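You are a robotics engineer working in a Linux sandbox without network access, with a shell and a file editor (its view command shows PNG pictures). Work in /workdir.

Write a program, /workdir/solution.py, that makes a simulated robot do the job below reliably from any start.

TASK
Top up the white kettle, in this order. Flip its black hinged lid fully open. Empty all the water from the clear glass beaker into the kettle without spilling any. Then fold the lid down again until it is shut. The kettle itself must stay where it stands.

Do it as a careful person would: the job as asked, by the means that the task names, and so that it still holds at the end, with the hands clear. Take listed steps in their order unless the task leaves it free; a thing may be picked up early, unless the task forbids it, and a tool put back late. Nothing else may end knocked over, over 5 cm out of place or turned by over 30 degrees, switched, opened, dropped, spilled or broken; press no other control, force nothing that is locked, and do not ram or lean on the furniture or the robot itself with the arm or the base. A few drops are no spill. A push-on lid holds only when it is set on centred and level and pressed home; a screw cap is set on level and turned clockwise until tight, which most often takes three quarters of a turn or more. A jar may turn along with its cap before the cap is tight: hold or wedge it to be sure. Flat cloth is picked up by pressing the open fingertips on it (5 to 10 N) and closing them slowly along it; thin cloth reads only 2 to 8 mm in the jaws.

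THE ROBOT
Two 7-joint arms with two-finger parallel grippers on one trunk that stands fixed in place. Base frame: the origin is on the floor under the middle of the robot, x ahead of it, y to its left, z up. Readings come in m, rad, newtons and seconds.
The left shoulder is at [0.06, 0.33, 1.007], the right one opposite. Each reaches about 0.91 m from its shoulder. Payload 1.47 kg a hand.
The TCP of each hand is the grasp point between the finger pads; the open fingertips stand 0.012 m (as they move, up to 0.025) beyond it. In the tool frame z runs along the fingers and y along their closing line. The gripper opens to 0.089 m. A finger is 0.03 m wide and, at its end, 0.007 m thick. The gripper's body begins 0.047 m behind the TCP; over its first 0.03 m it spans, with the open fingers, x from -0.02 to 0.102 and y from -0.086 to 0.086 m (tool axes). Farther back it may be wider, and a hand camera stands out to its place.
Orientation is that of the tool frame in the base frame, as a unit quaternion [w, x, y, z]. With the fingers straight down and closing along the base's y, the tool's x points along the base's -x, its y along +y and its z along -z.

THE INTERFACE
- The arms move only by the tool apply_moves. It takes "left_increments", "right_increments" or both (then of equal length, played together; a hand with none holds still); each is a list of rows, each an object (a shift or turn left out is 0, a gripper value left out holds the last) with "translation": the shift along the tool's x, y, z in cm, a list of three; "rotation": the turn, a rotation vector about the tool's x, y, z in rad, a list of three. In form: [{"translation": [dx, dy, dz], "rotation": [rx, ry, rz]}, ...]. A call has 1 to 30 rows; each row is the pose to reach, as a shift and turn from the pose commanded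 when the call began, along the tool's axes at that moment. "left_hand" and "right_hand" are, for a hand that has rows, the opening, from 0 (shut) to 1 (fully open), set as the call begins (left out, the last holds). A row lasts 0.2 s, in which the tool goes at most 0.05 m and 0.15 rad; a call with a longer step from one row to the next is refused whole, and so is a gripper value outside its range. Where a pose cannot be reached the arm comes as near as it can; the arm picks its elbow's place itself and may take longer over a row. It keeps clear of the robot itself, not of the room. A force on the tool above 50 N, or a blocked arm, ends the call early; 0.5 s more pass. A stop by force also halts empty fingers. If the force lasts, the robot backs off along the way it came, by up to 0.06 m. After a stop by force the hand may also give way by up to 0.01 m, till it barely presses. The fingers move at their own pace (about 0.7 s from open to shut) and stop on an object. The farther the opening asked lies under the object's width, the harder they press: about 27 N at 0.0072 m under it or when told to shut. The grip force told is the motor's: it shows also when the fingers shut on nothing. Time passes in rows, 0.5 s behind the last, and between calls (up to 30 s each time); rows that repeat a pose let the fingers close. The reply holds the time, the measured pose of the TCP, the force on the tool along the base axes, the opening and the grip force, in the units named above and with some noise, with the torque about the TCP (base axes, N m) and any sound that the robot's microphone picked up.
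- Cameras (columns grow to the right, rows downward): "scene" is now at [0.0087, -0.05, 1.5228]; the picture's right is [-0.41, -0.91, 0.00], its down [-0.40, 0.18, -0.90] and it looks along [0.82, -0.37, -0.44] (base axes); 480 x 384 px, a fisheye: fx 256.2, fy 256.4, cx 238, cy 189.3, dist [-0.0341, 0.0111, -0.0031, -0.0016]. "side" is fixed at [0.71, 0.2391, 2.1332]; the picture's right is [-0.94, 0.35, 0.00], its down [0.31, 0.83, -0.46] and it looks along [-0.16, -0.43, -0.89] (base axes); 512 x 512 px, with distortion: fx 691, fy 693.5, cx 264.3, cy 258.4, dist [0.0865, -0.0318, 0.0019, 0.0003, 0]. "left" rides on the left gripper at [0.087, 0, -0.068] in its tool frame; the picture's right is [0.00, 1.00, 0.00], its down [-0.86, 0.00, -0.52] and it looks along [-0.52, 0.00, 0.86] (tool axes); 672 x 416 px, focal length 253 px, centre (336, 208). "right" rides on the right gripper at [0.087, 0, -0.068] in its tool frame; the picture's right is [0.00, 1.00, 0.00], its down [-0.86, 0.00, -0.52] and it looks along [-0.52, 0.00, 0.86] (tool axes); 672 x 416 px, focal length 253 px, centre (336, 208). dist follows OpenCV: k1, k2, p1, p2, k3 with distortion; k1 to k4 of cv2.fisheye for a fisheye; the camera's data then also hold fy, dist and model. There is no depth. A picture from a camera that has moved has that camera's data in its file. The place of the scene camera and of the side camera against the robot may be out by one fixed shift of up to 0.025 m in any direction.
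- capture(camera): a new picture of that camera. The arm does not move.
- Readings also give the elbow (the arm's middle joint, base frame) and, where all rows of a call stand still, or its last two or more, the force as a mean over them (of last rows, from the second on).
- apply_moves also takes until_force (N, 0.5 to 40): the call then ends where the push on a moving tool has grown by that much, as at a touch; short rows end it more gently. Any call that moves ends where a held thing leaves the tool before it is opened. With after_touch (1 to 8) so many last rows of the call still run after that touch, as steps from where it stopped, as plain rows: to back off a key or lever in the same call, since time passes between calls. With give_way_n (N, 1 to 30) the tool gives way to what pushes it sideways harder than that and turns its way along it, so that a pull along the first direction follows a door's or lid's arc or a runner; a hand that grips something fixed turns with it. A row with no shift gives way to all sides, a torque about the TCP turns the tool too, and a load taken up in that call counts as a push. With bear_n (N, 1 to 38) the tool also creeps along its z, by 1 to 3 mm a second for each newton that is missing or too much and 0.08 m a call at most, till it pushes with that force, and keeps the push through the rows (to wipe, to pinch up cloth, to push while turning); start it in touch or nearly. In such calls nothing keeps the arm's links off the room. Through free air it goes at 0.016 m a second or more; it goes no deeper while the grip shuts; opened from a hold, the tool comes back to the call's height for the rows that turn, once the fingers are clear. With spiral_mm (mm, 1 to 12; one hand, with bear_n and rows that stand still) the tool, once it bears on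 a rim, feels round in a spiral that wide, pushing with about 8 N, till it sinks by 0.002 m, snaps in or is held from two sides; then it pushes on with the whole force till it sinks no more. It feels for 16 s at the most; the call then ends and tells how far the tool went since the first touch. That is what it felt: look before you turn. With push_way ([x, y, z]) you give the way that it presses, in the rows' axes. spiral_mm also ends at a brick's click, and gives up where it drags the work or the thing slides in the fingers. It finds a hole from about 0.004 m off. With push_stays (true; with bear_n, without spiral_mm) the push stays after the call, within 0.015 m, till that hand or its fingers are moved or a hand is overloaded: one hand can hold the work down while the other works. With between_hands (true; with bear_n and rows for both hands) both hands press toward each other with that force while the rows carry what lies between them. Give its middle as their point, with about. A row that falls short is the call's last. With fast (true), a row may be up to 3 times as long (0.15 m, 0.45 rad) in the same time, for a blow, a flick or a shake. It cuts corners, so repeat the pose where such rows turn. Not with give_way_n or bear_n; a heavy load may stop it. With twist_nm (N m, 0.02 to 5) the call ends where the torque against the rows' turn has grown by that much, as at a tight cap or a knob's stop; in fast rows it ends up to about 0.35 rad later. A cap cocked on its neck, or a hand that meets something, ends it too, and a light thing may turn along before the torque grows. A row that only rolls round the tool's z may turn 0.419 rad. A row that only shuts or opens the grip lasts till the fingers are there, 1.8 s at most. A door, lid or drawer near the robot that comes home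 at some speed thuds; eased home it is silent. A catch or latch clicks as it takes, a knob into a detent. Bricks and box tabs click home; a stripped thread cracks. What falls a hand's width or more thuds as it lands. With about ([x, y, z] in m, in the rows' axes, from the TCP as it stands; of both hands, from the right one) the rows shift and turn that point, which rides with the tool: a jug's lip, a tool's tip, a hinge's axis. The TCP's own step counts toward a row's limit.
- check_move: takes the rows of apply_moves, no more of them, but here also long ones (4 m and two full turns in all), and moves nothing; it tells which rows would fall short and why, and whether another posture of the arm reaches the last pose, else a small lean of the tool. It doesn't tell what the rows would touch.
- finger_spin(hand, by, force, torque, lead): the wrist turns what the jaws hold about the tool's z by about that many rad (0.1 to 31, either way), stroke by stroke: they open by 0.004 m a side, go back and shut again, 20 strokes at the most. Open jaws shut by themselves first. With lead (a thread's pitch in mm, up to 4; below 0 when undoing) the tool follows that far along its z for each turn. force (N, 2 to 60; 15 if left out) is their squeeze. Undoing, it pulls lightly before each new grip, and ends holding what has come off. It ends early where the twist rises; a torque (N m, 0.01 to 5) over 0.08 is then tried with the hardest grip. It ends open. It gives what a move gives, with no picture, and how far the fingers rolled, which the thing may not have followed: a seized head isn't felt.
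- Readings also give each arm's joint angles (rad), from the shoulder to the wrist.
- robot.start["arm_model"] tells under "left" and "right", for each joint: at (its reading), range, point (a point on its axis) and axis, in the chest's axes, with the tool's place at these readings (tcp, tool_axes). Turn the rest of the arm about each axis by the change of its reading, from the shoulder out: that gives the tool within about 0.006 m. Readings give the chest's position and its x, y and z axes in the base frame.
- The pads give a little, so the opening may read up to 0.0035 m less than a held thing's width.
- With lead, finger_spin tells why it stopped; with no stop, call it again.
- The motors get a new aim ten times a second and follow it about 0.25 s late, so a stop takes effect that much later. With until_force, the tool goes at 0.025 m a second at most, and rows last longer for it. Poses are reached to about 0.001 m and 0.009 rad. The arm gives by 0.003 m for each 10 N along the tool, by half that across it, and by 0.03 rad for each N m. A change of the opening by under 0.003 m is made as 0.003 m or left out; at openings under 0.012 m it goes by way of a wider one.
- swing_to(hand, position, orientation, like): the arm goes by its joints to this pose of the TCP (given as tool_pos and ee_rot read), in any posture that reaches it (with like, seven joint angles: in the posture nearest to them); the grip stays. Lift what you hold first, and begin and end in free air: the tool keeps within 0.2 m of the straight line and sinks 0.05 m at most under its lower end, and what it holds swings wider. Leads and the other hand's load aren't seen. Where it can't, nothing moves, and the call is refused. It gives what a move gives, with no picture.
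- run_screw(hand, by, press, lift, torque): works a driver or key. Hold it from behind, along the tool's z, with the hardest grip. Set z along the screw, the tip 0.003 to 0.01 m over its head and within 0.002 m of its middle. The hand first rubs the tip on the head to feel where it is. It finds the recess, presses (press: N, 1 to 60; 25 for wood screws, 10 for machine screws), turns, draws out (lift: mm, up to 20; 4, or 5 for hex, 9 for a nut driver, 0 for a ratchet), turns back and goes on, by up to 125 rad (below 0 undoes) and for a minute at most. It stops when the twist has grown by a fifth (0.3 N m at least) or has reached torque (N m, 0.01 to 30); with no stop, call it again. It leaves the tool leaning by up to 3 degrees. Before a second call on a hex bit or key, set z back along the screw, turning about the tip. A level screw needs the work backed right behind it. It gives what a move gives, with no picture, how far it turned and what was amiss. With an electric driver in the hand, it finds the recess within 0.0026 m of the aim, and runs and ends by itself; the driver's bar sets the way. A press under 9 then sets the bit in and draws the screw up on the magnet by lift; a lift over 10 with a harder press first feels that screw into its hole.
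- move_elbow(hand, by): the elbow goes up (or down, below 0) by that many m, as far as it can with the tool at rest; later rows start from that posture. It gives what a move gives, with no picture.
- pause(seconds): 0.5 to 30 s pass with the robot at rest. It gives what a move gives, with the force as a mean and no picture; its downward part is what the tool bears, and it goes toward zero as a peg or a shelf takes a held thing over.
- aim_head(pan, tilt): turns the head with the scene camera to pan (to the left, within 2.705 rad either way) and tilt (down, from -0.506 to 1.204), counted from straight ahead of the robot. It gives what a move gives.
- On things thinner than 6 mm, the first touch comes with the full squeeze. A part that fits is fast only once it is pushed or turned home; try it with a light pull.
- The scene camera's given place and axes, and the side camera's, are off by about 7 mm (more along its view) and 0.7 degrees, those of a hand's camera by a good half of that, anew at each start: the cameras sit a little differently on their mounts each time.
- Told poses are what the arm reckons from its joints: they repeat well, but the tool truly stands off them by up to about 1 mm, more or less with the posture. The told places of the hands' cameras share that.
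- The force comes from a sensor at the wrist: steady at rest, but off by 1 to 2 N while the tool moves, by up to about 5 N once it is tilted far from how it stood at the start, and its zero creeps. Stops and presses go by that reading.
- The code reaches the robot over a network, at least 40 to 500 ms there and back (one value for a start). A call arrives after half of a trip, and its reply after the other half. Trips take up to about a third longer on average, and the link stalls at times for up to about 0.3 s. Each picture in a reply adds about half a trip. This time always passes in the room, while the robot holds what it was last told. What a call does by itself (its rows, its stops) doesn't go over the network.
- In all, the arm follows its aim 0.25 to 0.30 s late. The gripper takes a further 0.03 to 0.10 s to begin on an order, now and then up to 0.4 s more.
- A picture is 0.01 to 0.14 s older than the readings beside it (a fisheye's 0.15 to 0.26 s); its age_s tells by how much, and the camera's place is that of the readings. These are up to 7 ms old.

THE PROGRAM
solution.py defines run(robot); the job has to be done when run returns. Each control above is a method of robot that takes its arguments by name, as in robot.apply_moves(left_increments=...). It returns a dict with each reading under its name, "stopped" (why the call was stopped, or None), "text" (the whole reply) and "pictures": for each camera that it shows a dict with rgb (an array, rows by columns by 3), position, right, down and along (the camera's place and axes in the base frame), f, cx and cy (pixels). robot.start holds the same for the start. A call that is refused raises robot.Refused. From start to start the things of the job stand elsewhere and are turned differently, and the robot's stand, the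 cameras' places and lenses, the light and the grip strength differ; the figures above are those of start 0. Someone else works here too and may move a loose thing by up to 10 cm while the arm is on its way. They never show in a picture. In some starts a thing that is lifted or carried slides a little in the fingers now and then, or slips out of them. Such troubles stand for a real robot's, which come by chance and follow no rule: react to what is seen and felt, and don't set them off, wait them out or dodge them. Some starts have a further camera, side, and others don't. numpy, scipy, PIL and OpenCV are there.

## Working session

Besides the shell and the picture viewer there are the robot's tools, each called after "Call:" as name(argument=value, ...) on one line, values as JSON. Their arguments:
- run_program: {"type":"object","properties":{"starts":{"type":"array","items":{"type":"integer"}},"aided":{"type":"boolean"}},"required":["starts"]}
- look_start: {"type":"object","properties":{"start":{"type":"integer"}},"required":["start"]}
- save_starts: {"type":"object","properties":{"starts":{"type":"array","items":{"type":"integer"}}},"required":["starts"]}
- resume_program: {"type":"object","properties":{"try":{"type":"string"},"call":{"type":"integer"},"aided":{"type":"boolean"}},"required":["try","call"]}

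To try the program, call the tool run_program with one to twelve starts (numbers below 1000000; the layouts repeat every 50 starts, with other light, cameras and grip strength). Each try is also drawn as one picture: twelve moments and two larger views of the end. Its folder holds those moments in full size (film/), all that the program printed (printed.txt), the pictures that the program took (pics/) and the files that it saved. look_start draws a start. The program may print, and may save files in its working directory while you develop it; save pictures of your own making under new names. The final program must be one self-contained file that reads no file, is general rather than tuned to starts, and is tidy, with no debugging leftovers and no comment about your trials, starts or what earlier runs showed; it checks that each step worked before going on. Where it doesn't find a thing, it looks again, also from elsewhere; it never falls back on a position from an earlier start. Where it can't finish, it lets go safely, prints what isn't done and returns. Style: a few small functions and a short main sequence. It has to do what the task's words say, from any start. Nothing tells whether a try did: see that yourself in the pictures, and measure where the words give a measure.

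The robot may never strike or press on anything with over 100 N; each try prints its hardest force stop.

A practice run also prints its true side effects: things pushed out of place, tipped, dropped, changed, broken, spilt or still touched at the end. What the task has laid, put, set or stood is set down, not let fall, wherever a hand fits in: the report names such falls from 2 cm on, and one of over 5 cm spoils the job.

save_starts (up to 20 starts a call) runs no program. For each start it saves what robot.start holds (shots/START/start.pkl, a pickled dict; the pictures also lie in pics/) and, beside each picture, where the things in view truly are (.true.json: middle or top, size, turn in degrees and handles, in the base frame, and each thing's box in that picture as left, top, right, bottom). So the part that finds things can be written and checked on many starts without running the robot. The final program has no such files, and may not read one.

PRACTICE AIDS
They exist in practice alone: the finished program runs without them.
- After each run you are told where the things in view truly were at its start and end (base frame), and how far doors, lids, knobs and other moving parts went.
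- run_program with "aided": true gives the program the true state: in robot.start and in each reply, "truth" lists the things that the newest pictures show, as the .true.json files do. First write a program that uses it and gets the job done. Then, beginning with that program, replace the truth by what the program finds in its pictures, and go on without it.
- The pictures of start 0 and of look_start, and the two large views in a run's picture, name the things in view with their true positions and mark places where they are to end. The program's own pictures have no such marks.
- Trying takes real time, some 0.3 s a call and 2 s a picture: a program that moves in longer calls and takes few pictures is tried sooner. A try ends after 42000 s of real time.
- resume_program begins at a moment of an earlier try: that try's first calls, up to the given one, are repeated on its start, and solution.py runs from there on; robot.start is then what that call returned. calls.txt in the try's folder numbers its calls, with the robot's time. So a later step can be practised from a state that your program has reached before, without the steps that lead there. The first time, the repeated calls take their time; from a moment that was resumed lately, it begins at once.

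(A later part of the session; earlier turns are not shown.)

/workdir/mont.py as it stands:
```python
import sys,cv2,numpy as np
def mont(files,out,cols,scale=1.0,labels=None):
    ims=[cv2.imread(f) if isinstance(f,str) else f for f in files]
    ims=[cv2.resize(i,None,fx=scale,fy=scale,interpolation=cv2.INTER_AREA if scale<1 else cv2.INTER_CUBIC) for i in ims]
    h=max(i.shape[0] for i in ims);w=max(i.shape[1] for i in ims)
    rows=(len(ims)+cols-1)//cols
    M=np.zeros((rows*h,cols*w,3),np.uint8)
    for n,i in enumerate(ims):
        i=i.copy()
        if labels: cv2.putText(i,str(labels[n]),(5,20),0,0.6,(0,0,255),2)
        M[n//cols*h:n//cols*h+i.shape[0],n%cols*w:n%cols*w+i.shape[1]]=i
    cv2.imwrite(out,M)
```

View /workdir/v/side0.png

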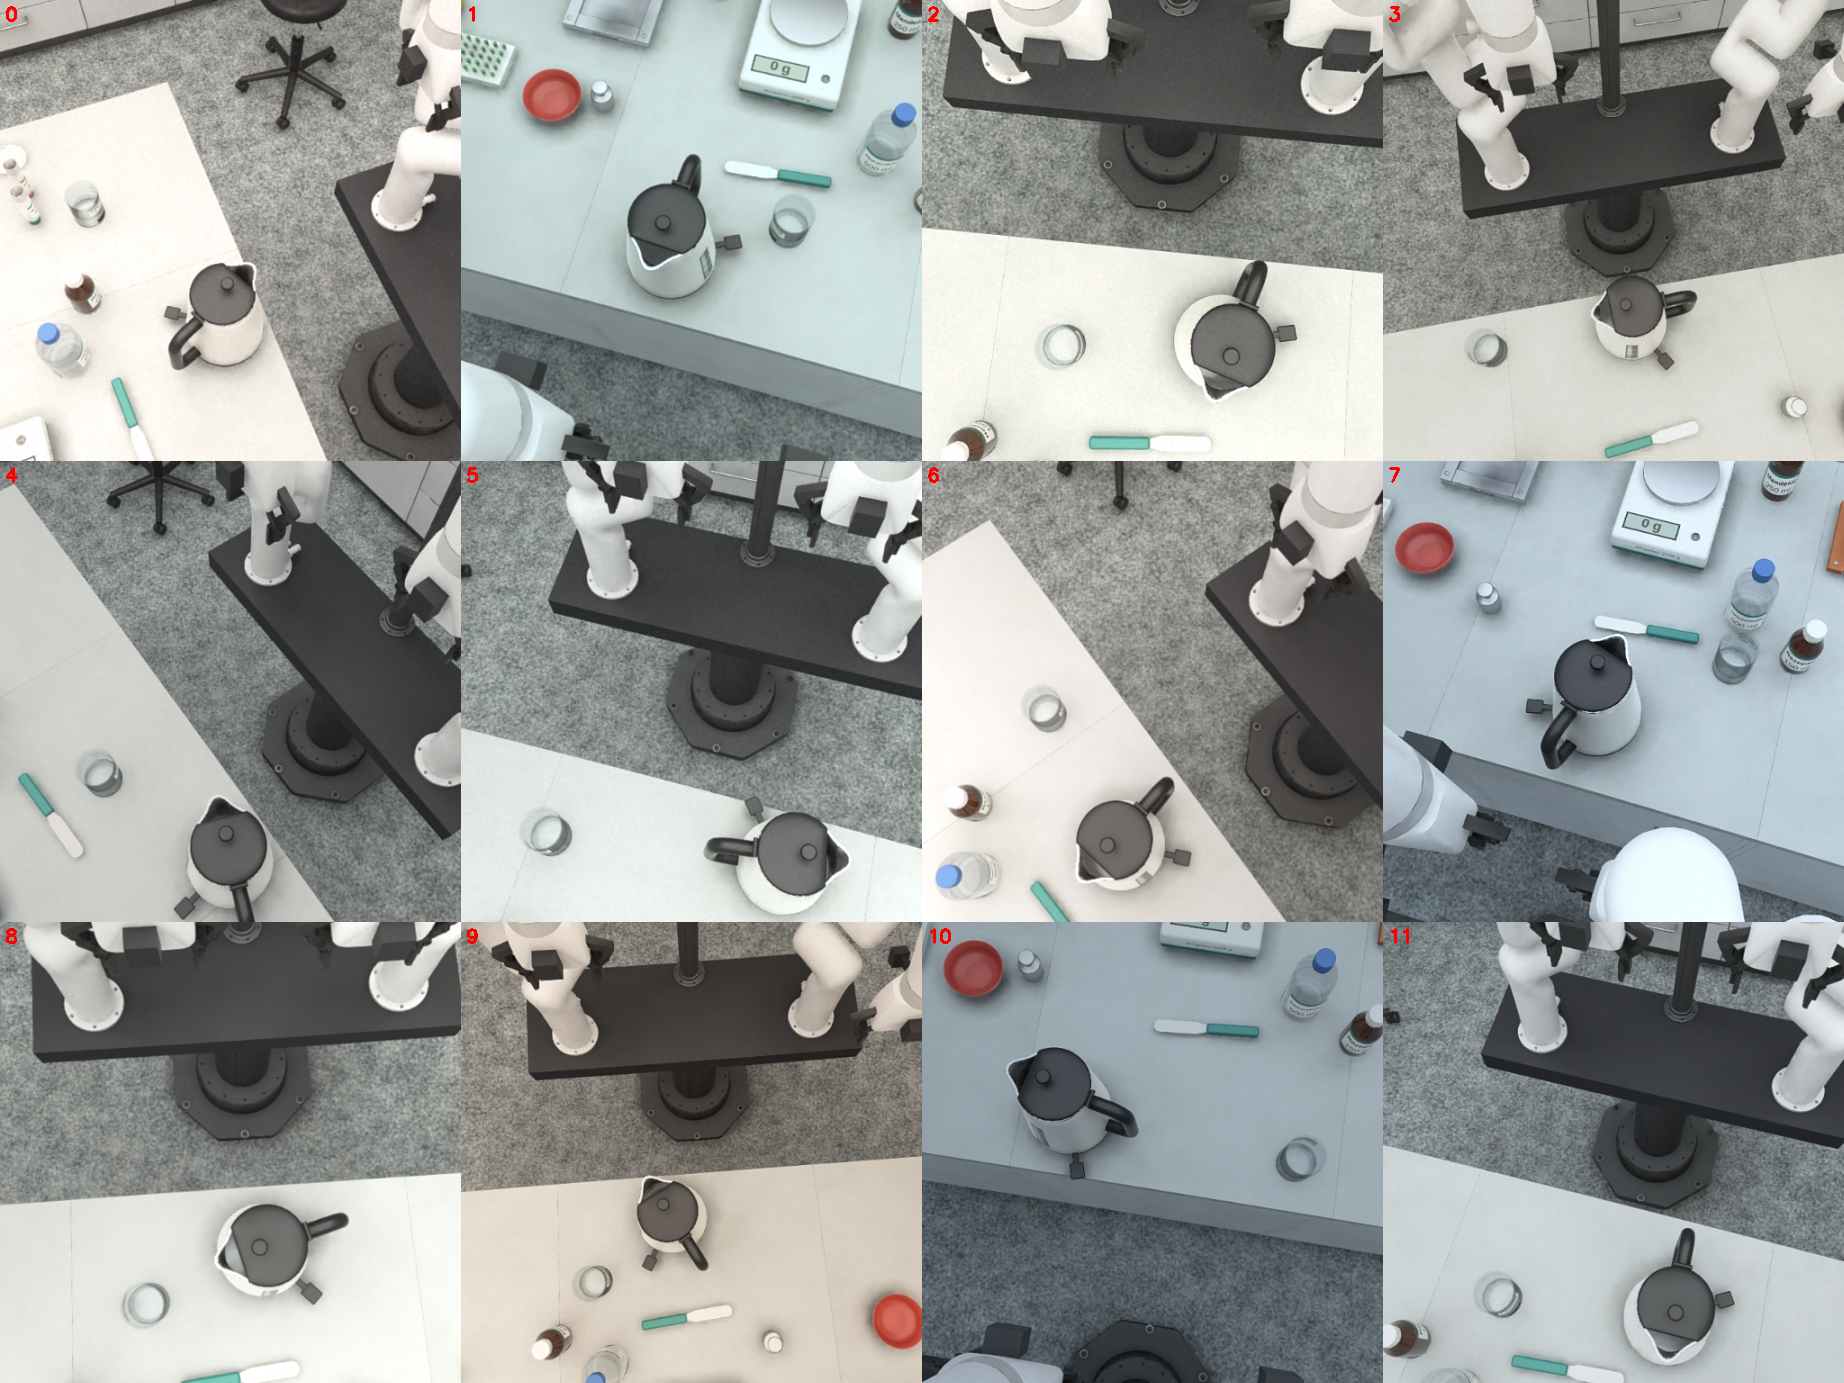

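View /workdir/v/scene0.png

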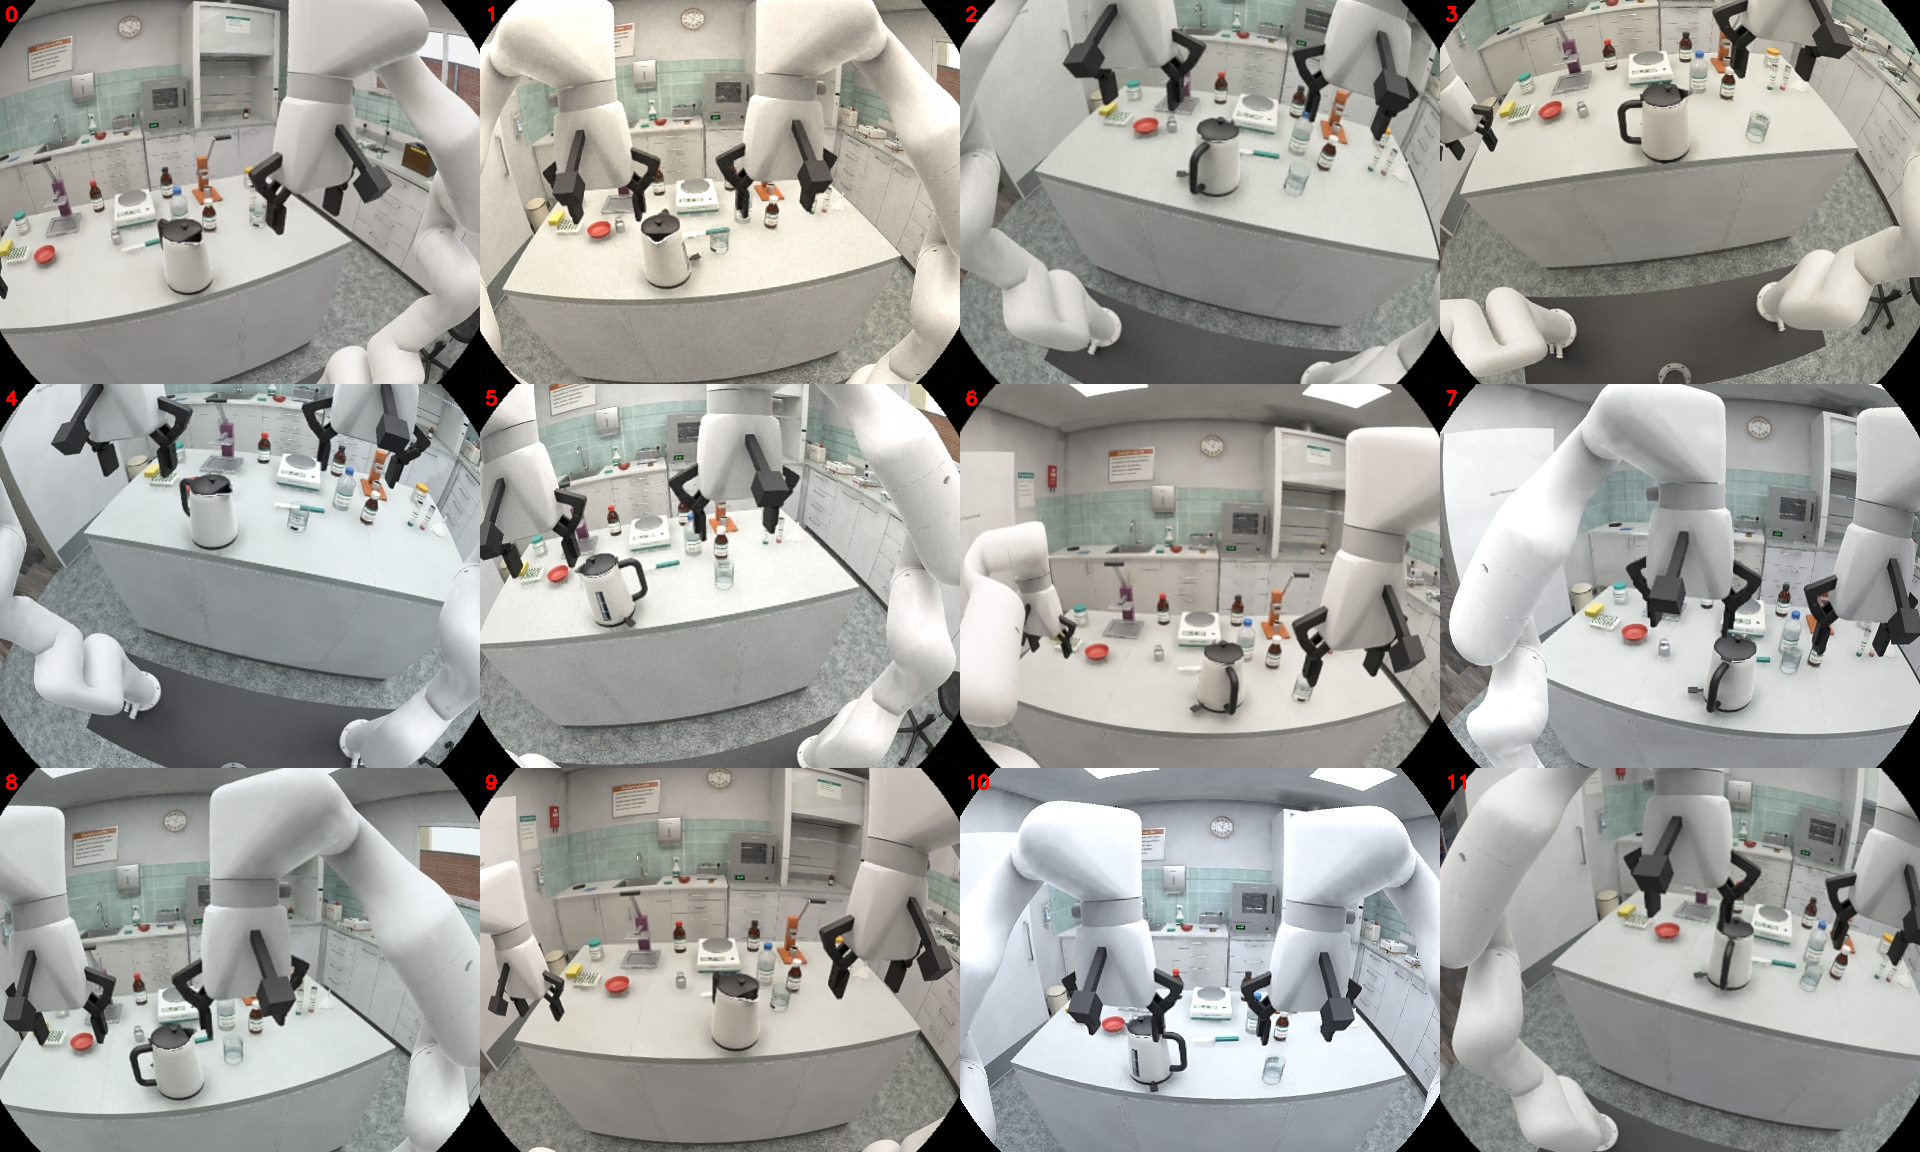

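```bash
cd /workdir; python3 -c "
from mont import *
L=[17,21,26,28,37,13,27,33,34,23,15,20]
mont([f'shots/{s}/pics/000_side.png' for s in L],'v/side0.png',4,0.8,L)
mont([f'shots/{s}/pics/000_scene.png' for s in L],'v/scene0.png',4,1,L)
"
```

```text
(no output)
```

View /workdir/v/side0.png

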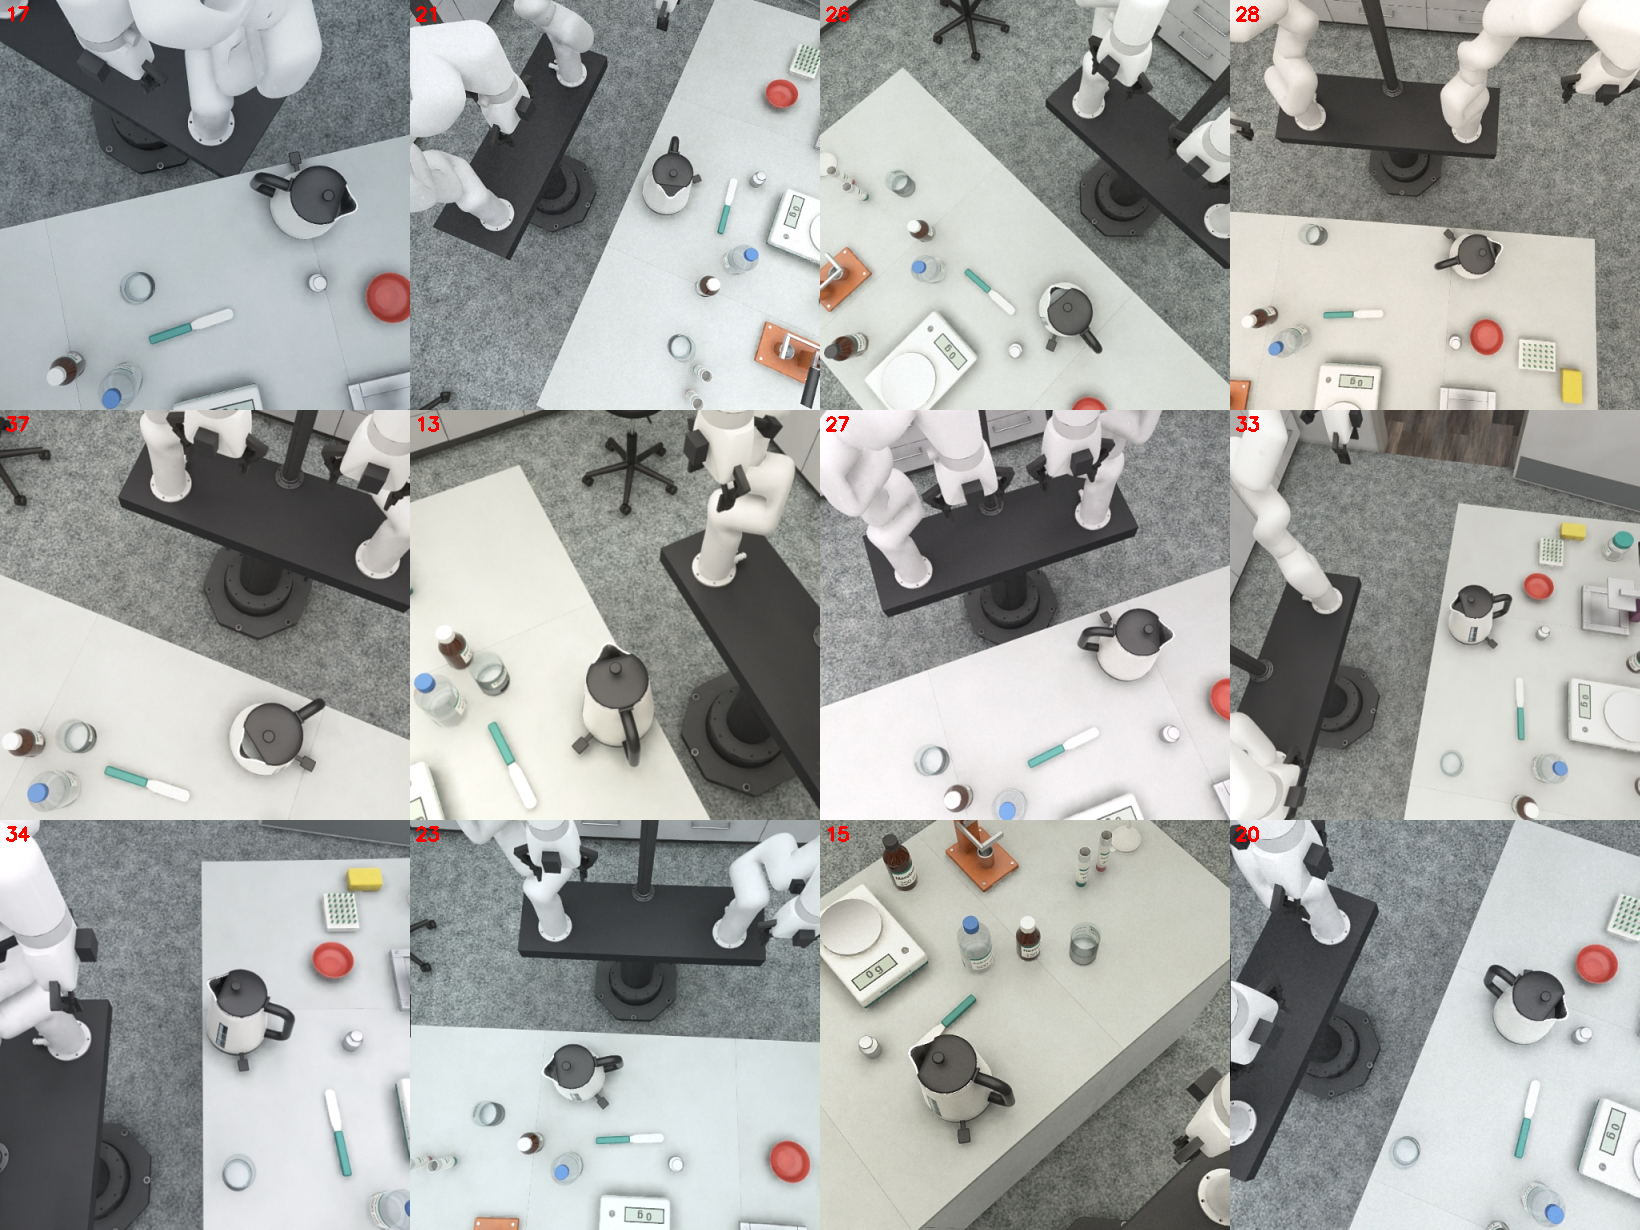

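View /workdir/v/scene0.png

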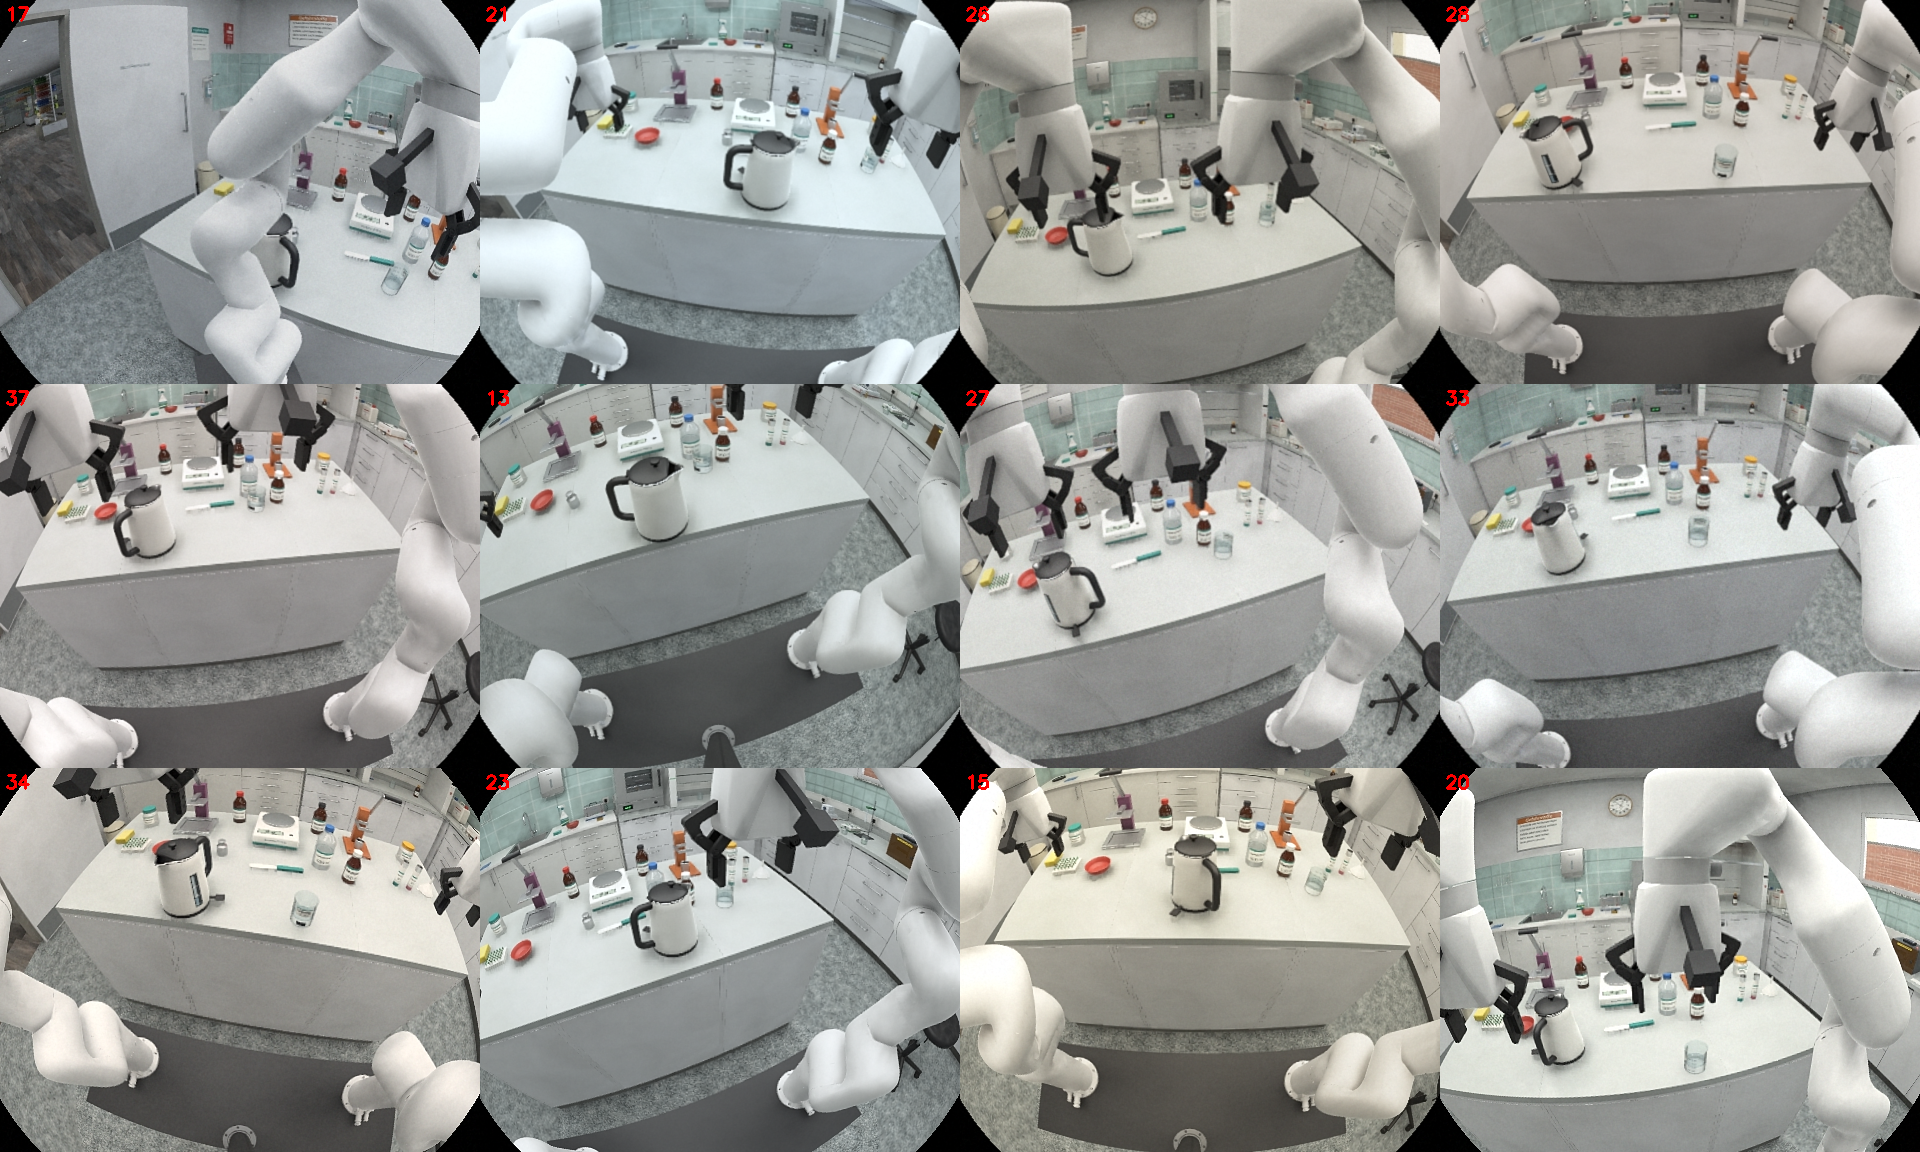

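```bash
cd /workdir; mkdir -p dev; cat > dev/base.py <<'E'
import numpy as np, cv2, pickle, time
from scipy.spatial.transform import Rotation as Rot
UP=np.array([0,0,1.])
def unit(v): v=np.asarray(v,float); return v/np.linalg.norm(v)
def pose(R,p):
    T=np.eye(4); T[:3,:3]=R; T[:3,3]=p; return T
def rotv(v): return Rot.from_rotvec(v).as_matrix()
def about(axis,point,a):
    R=rotv(unit(axis)*a); return pose(R,point-R@point)
def tool_pose(r,h):
    w,x,y,z=r[h+'_ee_rot']; return pose(Rot.from_quat([x,y,z,w]).as_matrix(),r[h+'_tool_pos'])
def aim(az,pitch,roll=0):
    """fingers point along azimuth az, pitch below the horizon, camera on top"""
    z=np.array([np.cos(az)*np.cos(pitch),np.sin(az)*np.cos(pitch),-np.sin(pitch)])
    y=np.array([np.sin(az),-np.cos(az),0])
    return np.c_[np.cross(y,z),y,z]@rotv([0,0,roll])
CAM_P=np.array([0.087,0,-0.068]); CAM_A=unit([-0.517,0,0.856])
def look_pose(target,dist,az,pitch,roll=0):
    R=aim(az,pitch,roll); return pose(R,np.asarray(target)-R@(CAM_P+dist*CAM_A))
def between(A,B,ds=0.04,dr=0.12):
    v=Rot.from_matrix(A[:3,:3].T@B[:3,:3]).as_rotvec(); d=B[:3,3]-A[:3,3]
    n=max(1,int(np.ceil(max(np.linalg.norm(d)/ds,np.linalg.norm(v)/dr))))
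    return [pose(A[:3,:3]@rotv(v*k/n),A[:3,3]+d*k/n) for k in range(1,n+1)]
class Bot:
    def __init__(s,robot): s.robot=robot; s.r=robot.start; s.pics=[]
    def T(s,h): return tool_pose(s.r,h)
    def rows(s,h,path):
        I=np.linalg.inv(s.T(h))
        return [{'translation':((I@P)[:3,3]*100).tolist(),'rotation':Rot.from_matrix((I@P)[:3,:3]).as_rotvec().tolist()} for P in path]
    def follow(s,h,path,grip=None,**kw):
        for i in range(0,len(path),30):
            a={h+'_increments':s.rows(h,path[i:i+30])}
            if grip is not None: a[h+'_hand']=grip
            s.r=s.robot.apply_moves(**a,**kw)
            if s.r['stopped']: print('STOPPED',s.r['stopped']); break
        return s.r
    def go(s,h,T,ds=0.04,dr=0.12,**kw): return s.follow(h,between(s.T(h),T,ds,dr),**kw)
    def grip(s,h,g): return s.follow(h,[s.T(h)],grip=g)
    def swing(s,h,T,like=None):
        x,y,z,w=Rot.from_matrix(T[:3,:3]).as_quat()
        kw={} if like is None else {'like':list(map(float,like))}
        s.r=s.robot.swing_to(hand=h,position=T[:3,3].tolist(),orientation=[w,x,y,z],**kw); return s.r
    def cap(s,c,tag=''):
        s.r=s.robot.capture(camera=c); p=dict(s.r['pictures'][c]); p['tag']=tag; p['cam']=c; p['truth']=s.r.get('truth')
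        p['reply']={k:v for k,v in s.r.items() if k not in('pictures','truth')}
        s.pics.append(p); return p
    def dump(s): pickle.dump(s.pics,open('pics.pkl','wb'))
def truth(r):
    t=r['truth']; t=t['things'] if isinstance(t,dict) else t
    return {x['name']:x for x in t}
E
cat > dev/e1.py <<'E'
def run(robot):
    b=Bot(robot); print(robot.start['truth']); T=truth(robot.start)
    lid=np.array(T['kettle lid']['centre']); bk=np.array(T['glass beaker']['centre'])
    d=np.radians
    for tgt,dist,az,p in [(lid,0.3,20,55),(lid,0.2,20,59),(lid,0.2,60,40),(lid,0.2,-20,30),(lid-[0,0,.03],0.25,40,0),(lid-[0,0,.03],0.25,100,0),(bk,0.35,-10,50),(bk,0.22,-10,40),(bk,0.2,-10,10),(bk,0.16,-10,20)]:
        try:
            P=look_pose(tgt,dist,d(az),d(p))
            up=b.T('right').copy()
            if tgt is bk and dist>0.3 or az==100:
                up[2,3]=1.27; b.go('right',up)
                Q=P.copy(); Q[2,3]=1.27; b.swing('right',Q)
            print(robot.check_move(right_increments=b.rows('right',[P]))['text'])
            r=b.go('right',P); print(r['text'],list(r['pictures']),list(r))
            b.cap('right')
        except robot.Refused as e: print('refused',e)
    b.dump()
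E
cat dev/base.py dev/e1.py > solution.py
```

```text
(no output)
```

Call:
run_program(starts=[0], aided=true)

```text
start 0: the program crashed; ended at 7 s after 3 calls; force stops 0; side effects: none; picture: runs/003_start0/film.png
truly, at the start (base frame, m): kettle lid middle [0.595, -0.137, 1.099], turned to -0.0 degrees (shut 0.0, open 82.0); glass beaker middle [0.782, -0.497, 0.946], turned -134.0 degrees; kettle middle [0.621, -0.126, 0.998], turned 25.0 degrees
truly, at the end (base frame, m): kettle lid middle [0.595, -0.137, 1.099], turned to -0.0 degrees (shut 0.0, open 82.0); glass beaker middle [0.782, -0.497, 0.946], turned -134.0 degrees; kettle middle [0.621, -0.126, 0.998], turned 25.0 degrees; kettle switch middle [0.683, -0.203, 0.922], turned to -0.0 degrees (shut 0.0, open 14.0); lid middle [0.9, -0.19, 1.073], turned -90.0 degrees; lid middle [0.84, -0.3, 1.028], turned -90.0 degrees
truly, parts that move: kettle lid turns from 0 (shut) to 82 (open) degrees: -0 at the start, -0 to -0 on the way, -0 at the end; kettle switch turns from 0 (shut) to 14 (open) degrees: -0 at the start, -0 to -0 on the way, -0 at the end
[{'name': 'kettle lid', 'centre': [0.595, -0.137, 1.099], 'handles': [[0.58, -0.144, 1.122]], 'moves': 'turns', 'axis': [-0.42, 0.91, 0.0], 'pivot': [0.648, -0.113, 1.099], 'now': -0.0, 'shut_open': [0.0, 82.0]}, {'name': 'glass beaker', 'centre': [0.782, -0.497, 0.946], 'size': [0.072, 0.07, 0.092], 'yaw': -134.0, 'tilt': 0, 'foot_top_z': [0.9, 0.992]}, {'name': 'kettle', 'centre': [0.621, -0.126, 0.998], 'size': [0.219, 0.156, 0.196], 'yaw': 25.0, 'tilt': 0, 'foot_top_z': [0.9, 1.096], 'handles': [[0.706, -0.086, 1.013]]}]
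every row is in reach
time_s: 6.0
left_tool_pos: [0.327, 0.3304, 1.2293]
left_ee_rot: [0.0, -0.001, 1.0, 0.001]
left_wrist_force: [0.0, -0.1, 0.2]
left_wrist_torque: [0.01, 0.0, 0.0]
left_opening: 0.0888
left_finger_force: 0.0
left_joint angles: [1.581, -0.925, -0.569, 1.688, -0.567, 2.213, -2.29]
left_elbow: [0.09, 0.537, 1.219]
right_tool_pos: [0.5457, -0.1552, 1.2927]
right_ee_rot: [-0.052, 0.94, 0.166, 0.295]
right_wrist_force: [0.0, 0.0, -0.2]
right_wrist_torque: [0.01, -0.02, 0.0]
right_opening: 0.0888
right_finger_force: 0.1
right_joint angles: [0.396, -0.197, -0.044, 1.557, -0.012, 1.175, 0.005]
right_elbow: [0.055, -0.3338, 1.3051]
right joints allow a turn about the tool's z of: [3.142, -3.142]
chest position: [-0.0, -0.0001, 1.007]
chest axes: [[1.0, 0.0, 0.0], [0.0, 1.0, 0.0], [0.0, 0.0, 1.0]]
head pan, tilt: [-0.424, 0.459] [] ['stopped', 'text', 'time_s', 'left_tool_pos', 'left_ee_rot', 'left_wrist_force', 'left_wrist_torque', 'left_opening', 'left_finger_force', 'left_joint angles', 'left_elbow', 'right_tool_pos', 'right_ee_rot', 'right_wrist_force', 'right_wrist_torque', 'right_opening', 'right_finger_force', 'right_joint angles', 'right_elbow', "right joints allow a turn about the tool's z of", 'chest position', 'chest axes', 'head pan, tilt', 'truth', 'pictures']
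Traceback (most recent call last):
  File "solution.py", line 58, in run
    up=b.T('right').copy()
       ~~~^^^^^^^^^
  File "solution.py", line 26, in T
    def T(s,h): return tool_pose(s.r,h)
                       ~~~~~~~~~^^^^^^^
  File "solution.py", line 11, in tool_pose
    w,x,y,z=r[h+'_ee_rot']; return pose(Rot.from_quat([x,y,z,w]).as_matrix(),r[h+'_tool_pos'])
            ~^^^^^^^^^^^^^
KeyError: 'right_ee_rot'
```

```bash
cd /workdir; python3 - <<'E'
s=open('dev/base.py').read()
s=s.replace("s.r=s.robot.capture(camera=c); p=dict(s.r['pictures'][c]); p['tag']=tag; p['cam']=c; p['truth']=s.r.get('truth')","r=s.robot.capture(camera=c); p=dict(r['pictures'][c]); p['tag']=tag; p['cam']=c; p['truth']=r.get('truth')")
open('dev/base.py','w').write(s)
s=open('dev/e1.py').read()
s=s.replace("print(r['text'],list(r['pictures']),list(r))","print(r['time_s'],r['right_tool_pos'],P[:3,3].round(4),r['right_joint angles'])").replace("print(robot.start['truth']); ","")
open('dev/e1.py','w').write(s)
E
cat dev/base.py dev/e1.py > solution.py
```

```text
(no output)
```

Call:
run_program(starts=[0], aided=true)

```text
start 0: the program ran to its end; ended at 36 s after 31 calls; force stops 0; side effects: none; picture: runs/004_start0/film.png
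truly, at the start (base frame, m): kettle lid middle [0.595, -0.137, 1.099], turned to -0.0 degrees (shut 0.0, open 82.0); glass beaker middle [0.782, -0.497, 0.946], turned -134.0 degrees; kettle middle [0.621, -0.126, 0.998], turned 25.0 degrees
truly, at the end (base frame, m): kettle lid middle [0.595, -0.137, 1.099], turned to -0.0 degrees (shut 0.0, open 82.0); glass beaker middle [0.782, -0.497, 0.946], turned -134.0 degrees; kettle middle [0.621, -0.126, 0.998], turned 25.0 degrees; ointment tube middle [0.9, -0.53, 0.962], turned -90.0 degrees; ointment tube middle [0.9, -0.6, 0.962], turned -90.0 degrees; brown medicine bottle middle [0.84, -0.3, 0.966], turned -90.0 degrees; lid middle [0.84, -0.3, 1.028], turned -90.0 degrees; kettle switch middle [0.683, -0.203, 0.922], turned to -0.0 degrees (shut 0.0, open 14.0); funnel middle [0.92, -0.7, 0.944], turned 90.0 degrees; purified water bottle middle [0.9, -0.19, 0.989], turned -90.0 degrees; lid middle [0.9, -0.19, 1.073], turned -90.0 degrees; tube crimper front jaw middle [1.085, -0.36, 1.038], slid to -0.0332 (shut -0.04, open 0.001); tube crimper lever middle [1.087, -0.433, 1.187], turned to -50.0 degrees (shut -50.0, open 0.0); ointment spatula middle [0.82, -0.02, 0.908], turned 95.0 degrees
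truly, parts that move: kettle lid turns from 0 (shut) to 82 (open) degrees: -0 at the start, -0 to -0 on the way, -0 at the end; kettle switch turns from 0 (shut) to 14 (open) degrees: -0 at the start, -0 to -0 on the way, -0 at the end; tube crimper lever turns from -50 (shut) to 0 (open) degrees: -50 at the start, -50 to -50 on the way, -50 at the end; tube crimper front jaw slides from -40 (shut) to 1 (open) mm: -33.2 at the start, -33.2 to -33.2 on the way, -33.2 at the end
every row is in reach
5.9 [0.5459, -0.1557, 1.293] [ 0.5457 -0.155   1.2927] [0.396, -0.202, -0.044, 1.566, -0.012, 1.164, 0.003]
every row is in reach
8.2 [0.5571, -0.1505, 1.1957] [ 0.5583 -0.1504  1.1959] [0.389, -0.204, -0.038, 1.813, -0.009, 0.995, 0.003]
every row is in reach
11.4 [0.5613, -0.1957, 1.1778] [ 0.5607 -0.1963  1.1779] [0.639, -0.269, -0.548, 1.974, 0.691, 0.969, -1.257]
every row is in reach
15.5 [0.519, -0.1097, 1.1648] [ 0.5187 -0.1092  1.1648] [-0.703, -0.845, 1.07, 2.194, -0.021, 0.602, 0.878]
every row is in reach
19.3 [0.4832, -0.2307, 1.1104] [ 0.4832 -0.2308  1.1112] [-0.024, -0.056, -0.291, 2.693, -1.079, -1.311, 0.431]
refused it found no way there; nothing moved
every row is in reach
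28.0 [0.7066, -0.4842, 1.1838] [ 0.7063 -0.4836  1.1838] [-0.271, 0.162, 0.028, 1.529, 0.065, 0.756, -0.108]
every row is in reach
30.6 [0.7079, -0.4835, 1.0448] [ 0.7082 -0.484   1.0438] [-0.302, 0.188, 0.089, 2.009, 0.209, 0.08, -0.248]
every row is in reach
33.2 [0.6848, -0.4803, 0.9802] [ 0.6847 -0.4798  0.9801] [-0.908, 0.654, 0.771, 2.258, 0.009, -1.007, -0.45]
every row is in reach
35.2 [0.7169, -0.4859, 0.9646] [ 0.7167 -0.4855  0.9656] [-0.841, 0.607, 0.733, 2.143, 0.154, -0.719, -0.494]
```

```bash
cd /workdir; ls runs/004_start0 runs/004_start0/pics; python3 -c "
from mont import *
import pickle
P=pickle.load(open('runs/004_start0/pics.pkl','rb'))
mont([p['rgb'][:,:,::-1] for p in P],'v/a.png',3,1,list(range(len(P))))
"
```

```text
runs/004_start0:
calls.txt
film
film.png
pics
pics.pkl
printed.txt
solution.py

runs/004_start0/pics:
000_left.json
000_left.png
000_right.json
000_right.png
000_scene.json
000_scene.png
000_side.json
000_side.png
004_right.json
004_right.png
007_right.json
007_right.png
011_right.json
011_right.png
014_right.json
014_right.png
018_right.json
018_right.png
026_right.json
026_right.png
029_right.json
029_right.png
033_right.json
033_right.png
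036_right.json
036_right.png
```

View /workdir/v/a.png

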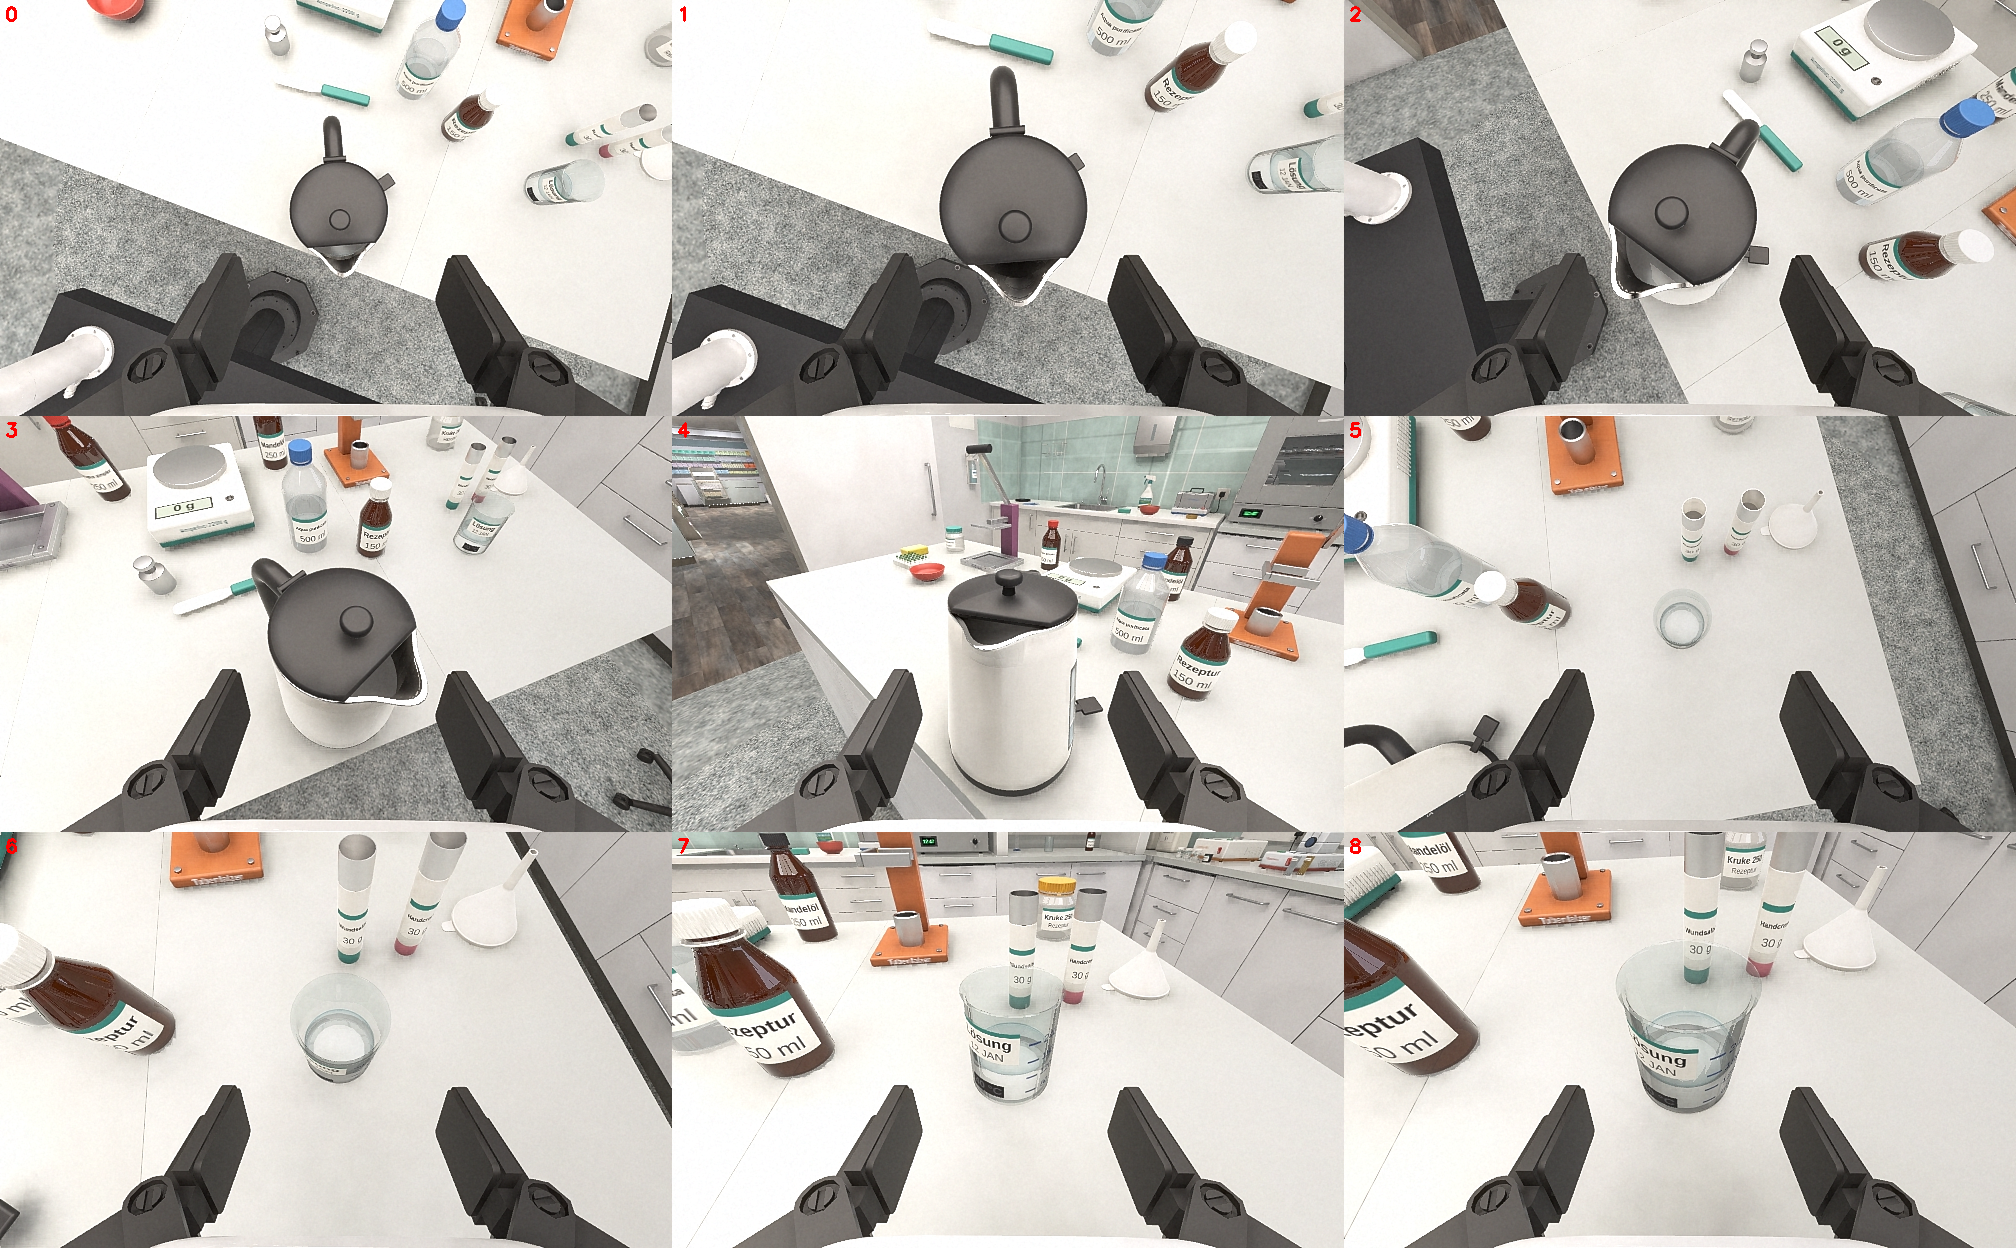

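```bash
cd /workdir; cat > dev/vis.py <<'E'
import sys; sys.path.insert(0,'/workdir'); sys.path.insert(0,'/workdir/dev')
from base import *
from mont import mont
def proj(p,X):
    d=np.asarray(X)-p['position']; x=d@p['right'];y=d@p['down'];z=d@p['along']
    return np.stack([p['cx']+p['f']*x/z,p['cy']+p['f']*y/z],-1)
def circ(c,r,n=90):
    a=np.linspace(0,2*np.pi,n,endpoint=False); return np.asarray(c)+r*np.c_[np.cos(a),np.sin(a),0*a]
def crop(p,centre,half,zoom,curves=(),gamma=1):
    u=proj(p,centre) if len(centre)==3 else np.array(centre); 
    M=np.array([[zoom,0,-zoom*(u[0]-half)],[0,zoom,-zoom*(u[1]-half)]],float)
    im=cv2.warpAffine(np.ascontiguousarray(p['rgb'][:,:,::-1]),M,(int(2*half*zoom),)*2,flags=cv2.INTER_CUBIC)
    im=(255*(im/255.)**gamma).astype(np.uint8)
    for X,col in curves:
        for q in proj(p,X): cv2.circle(im,tuple(np.round(M@[q[0]-.5,q[1]-.5,1]).astype(int)),1,col,-1)
    return im
E
python3 - <<'E'
import sys; sys.path.insert(0,'dev')
from vis import *
P=pickle.load(open('runs/004_start0/pics.pkl','rb'))
lid=np.array([0.595,-0.137,1.099]); kn=np.array([0.58,-0.144,1.122]); bk=np.array([0.782,-0.497,0.9])
C=[(circ(lid,0.06),(0,0,255)),(circ(kn,0.011,30),(0,255,0)),(circ(lid*[1,1,0]+[0,0,.9],0.078),(255,0,0))]
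B=[(circ(bk,0.03),(0,0,255)),(circ(bk+[0,0,.092],0.035),(0,0,255))]
ims=[crop(P[1],lid,120,2.5,C,.6),crop(P[4],lid+[0,0,-0.04],120,2.5,C,.6),crop(P[4],kn,40,7.5,C,.6),crop(P[6],bk+[0,0,.05],75,4,B,2),crop(P[7],bk+[0,0,.05],75,4,B,2),crop(P[8],bk+[0,0,.05],100,3,B,2)]
mont(ims,'v/a.png',3)
E
```

```text
(no output)
```

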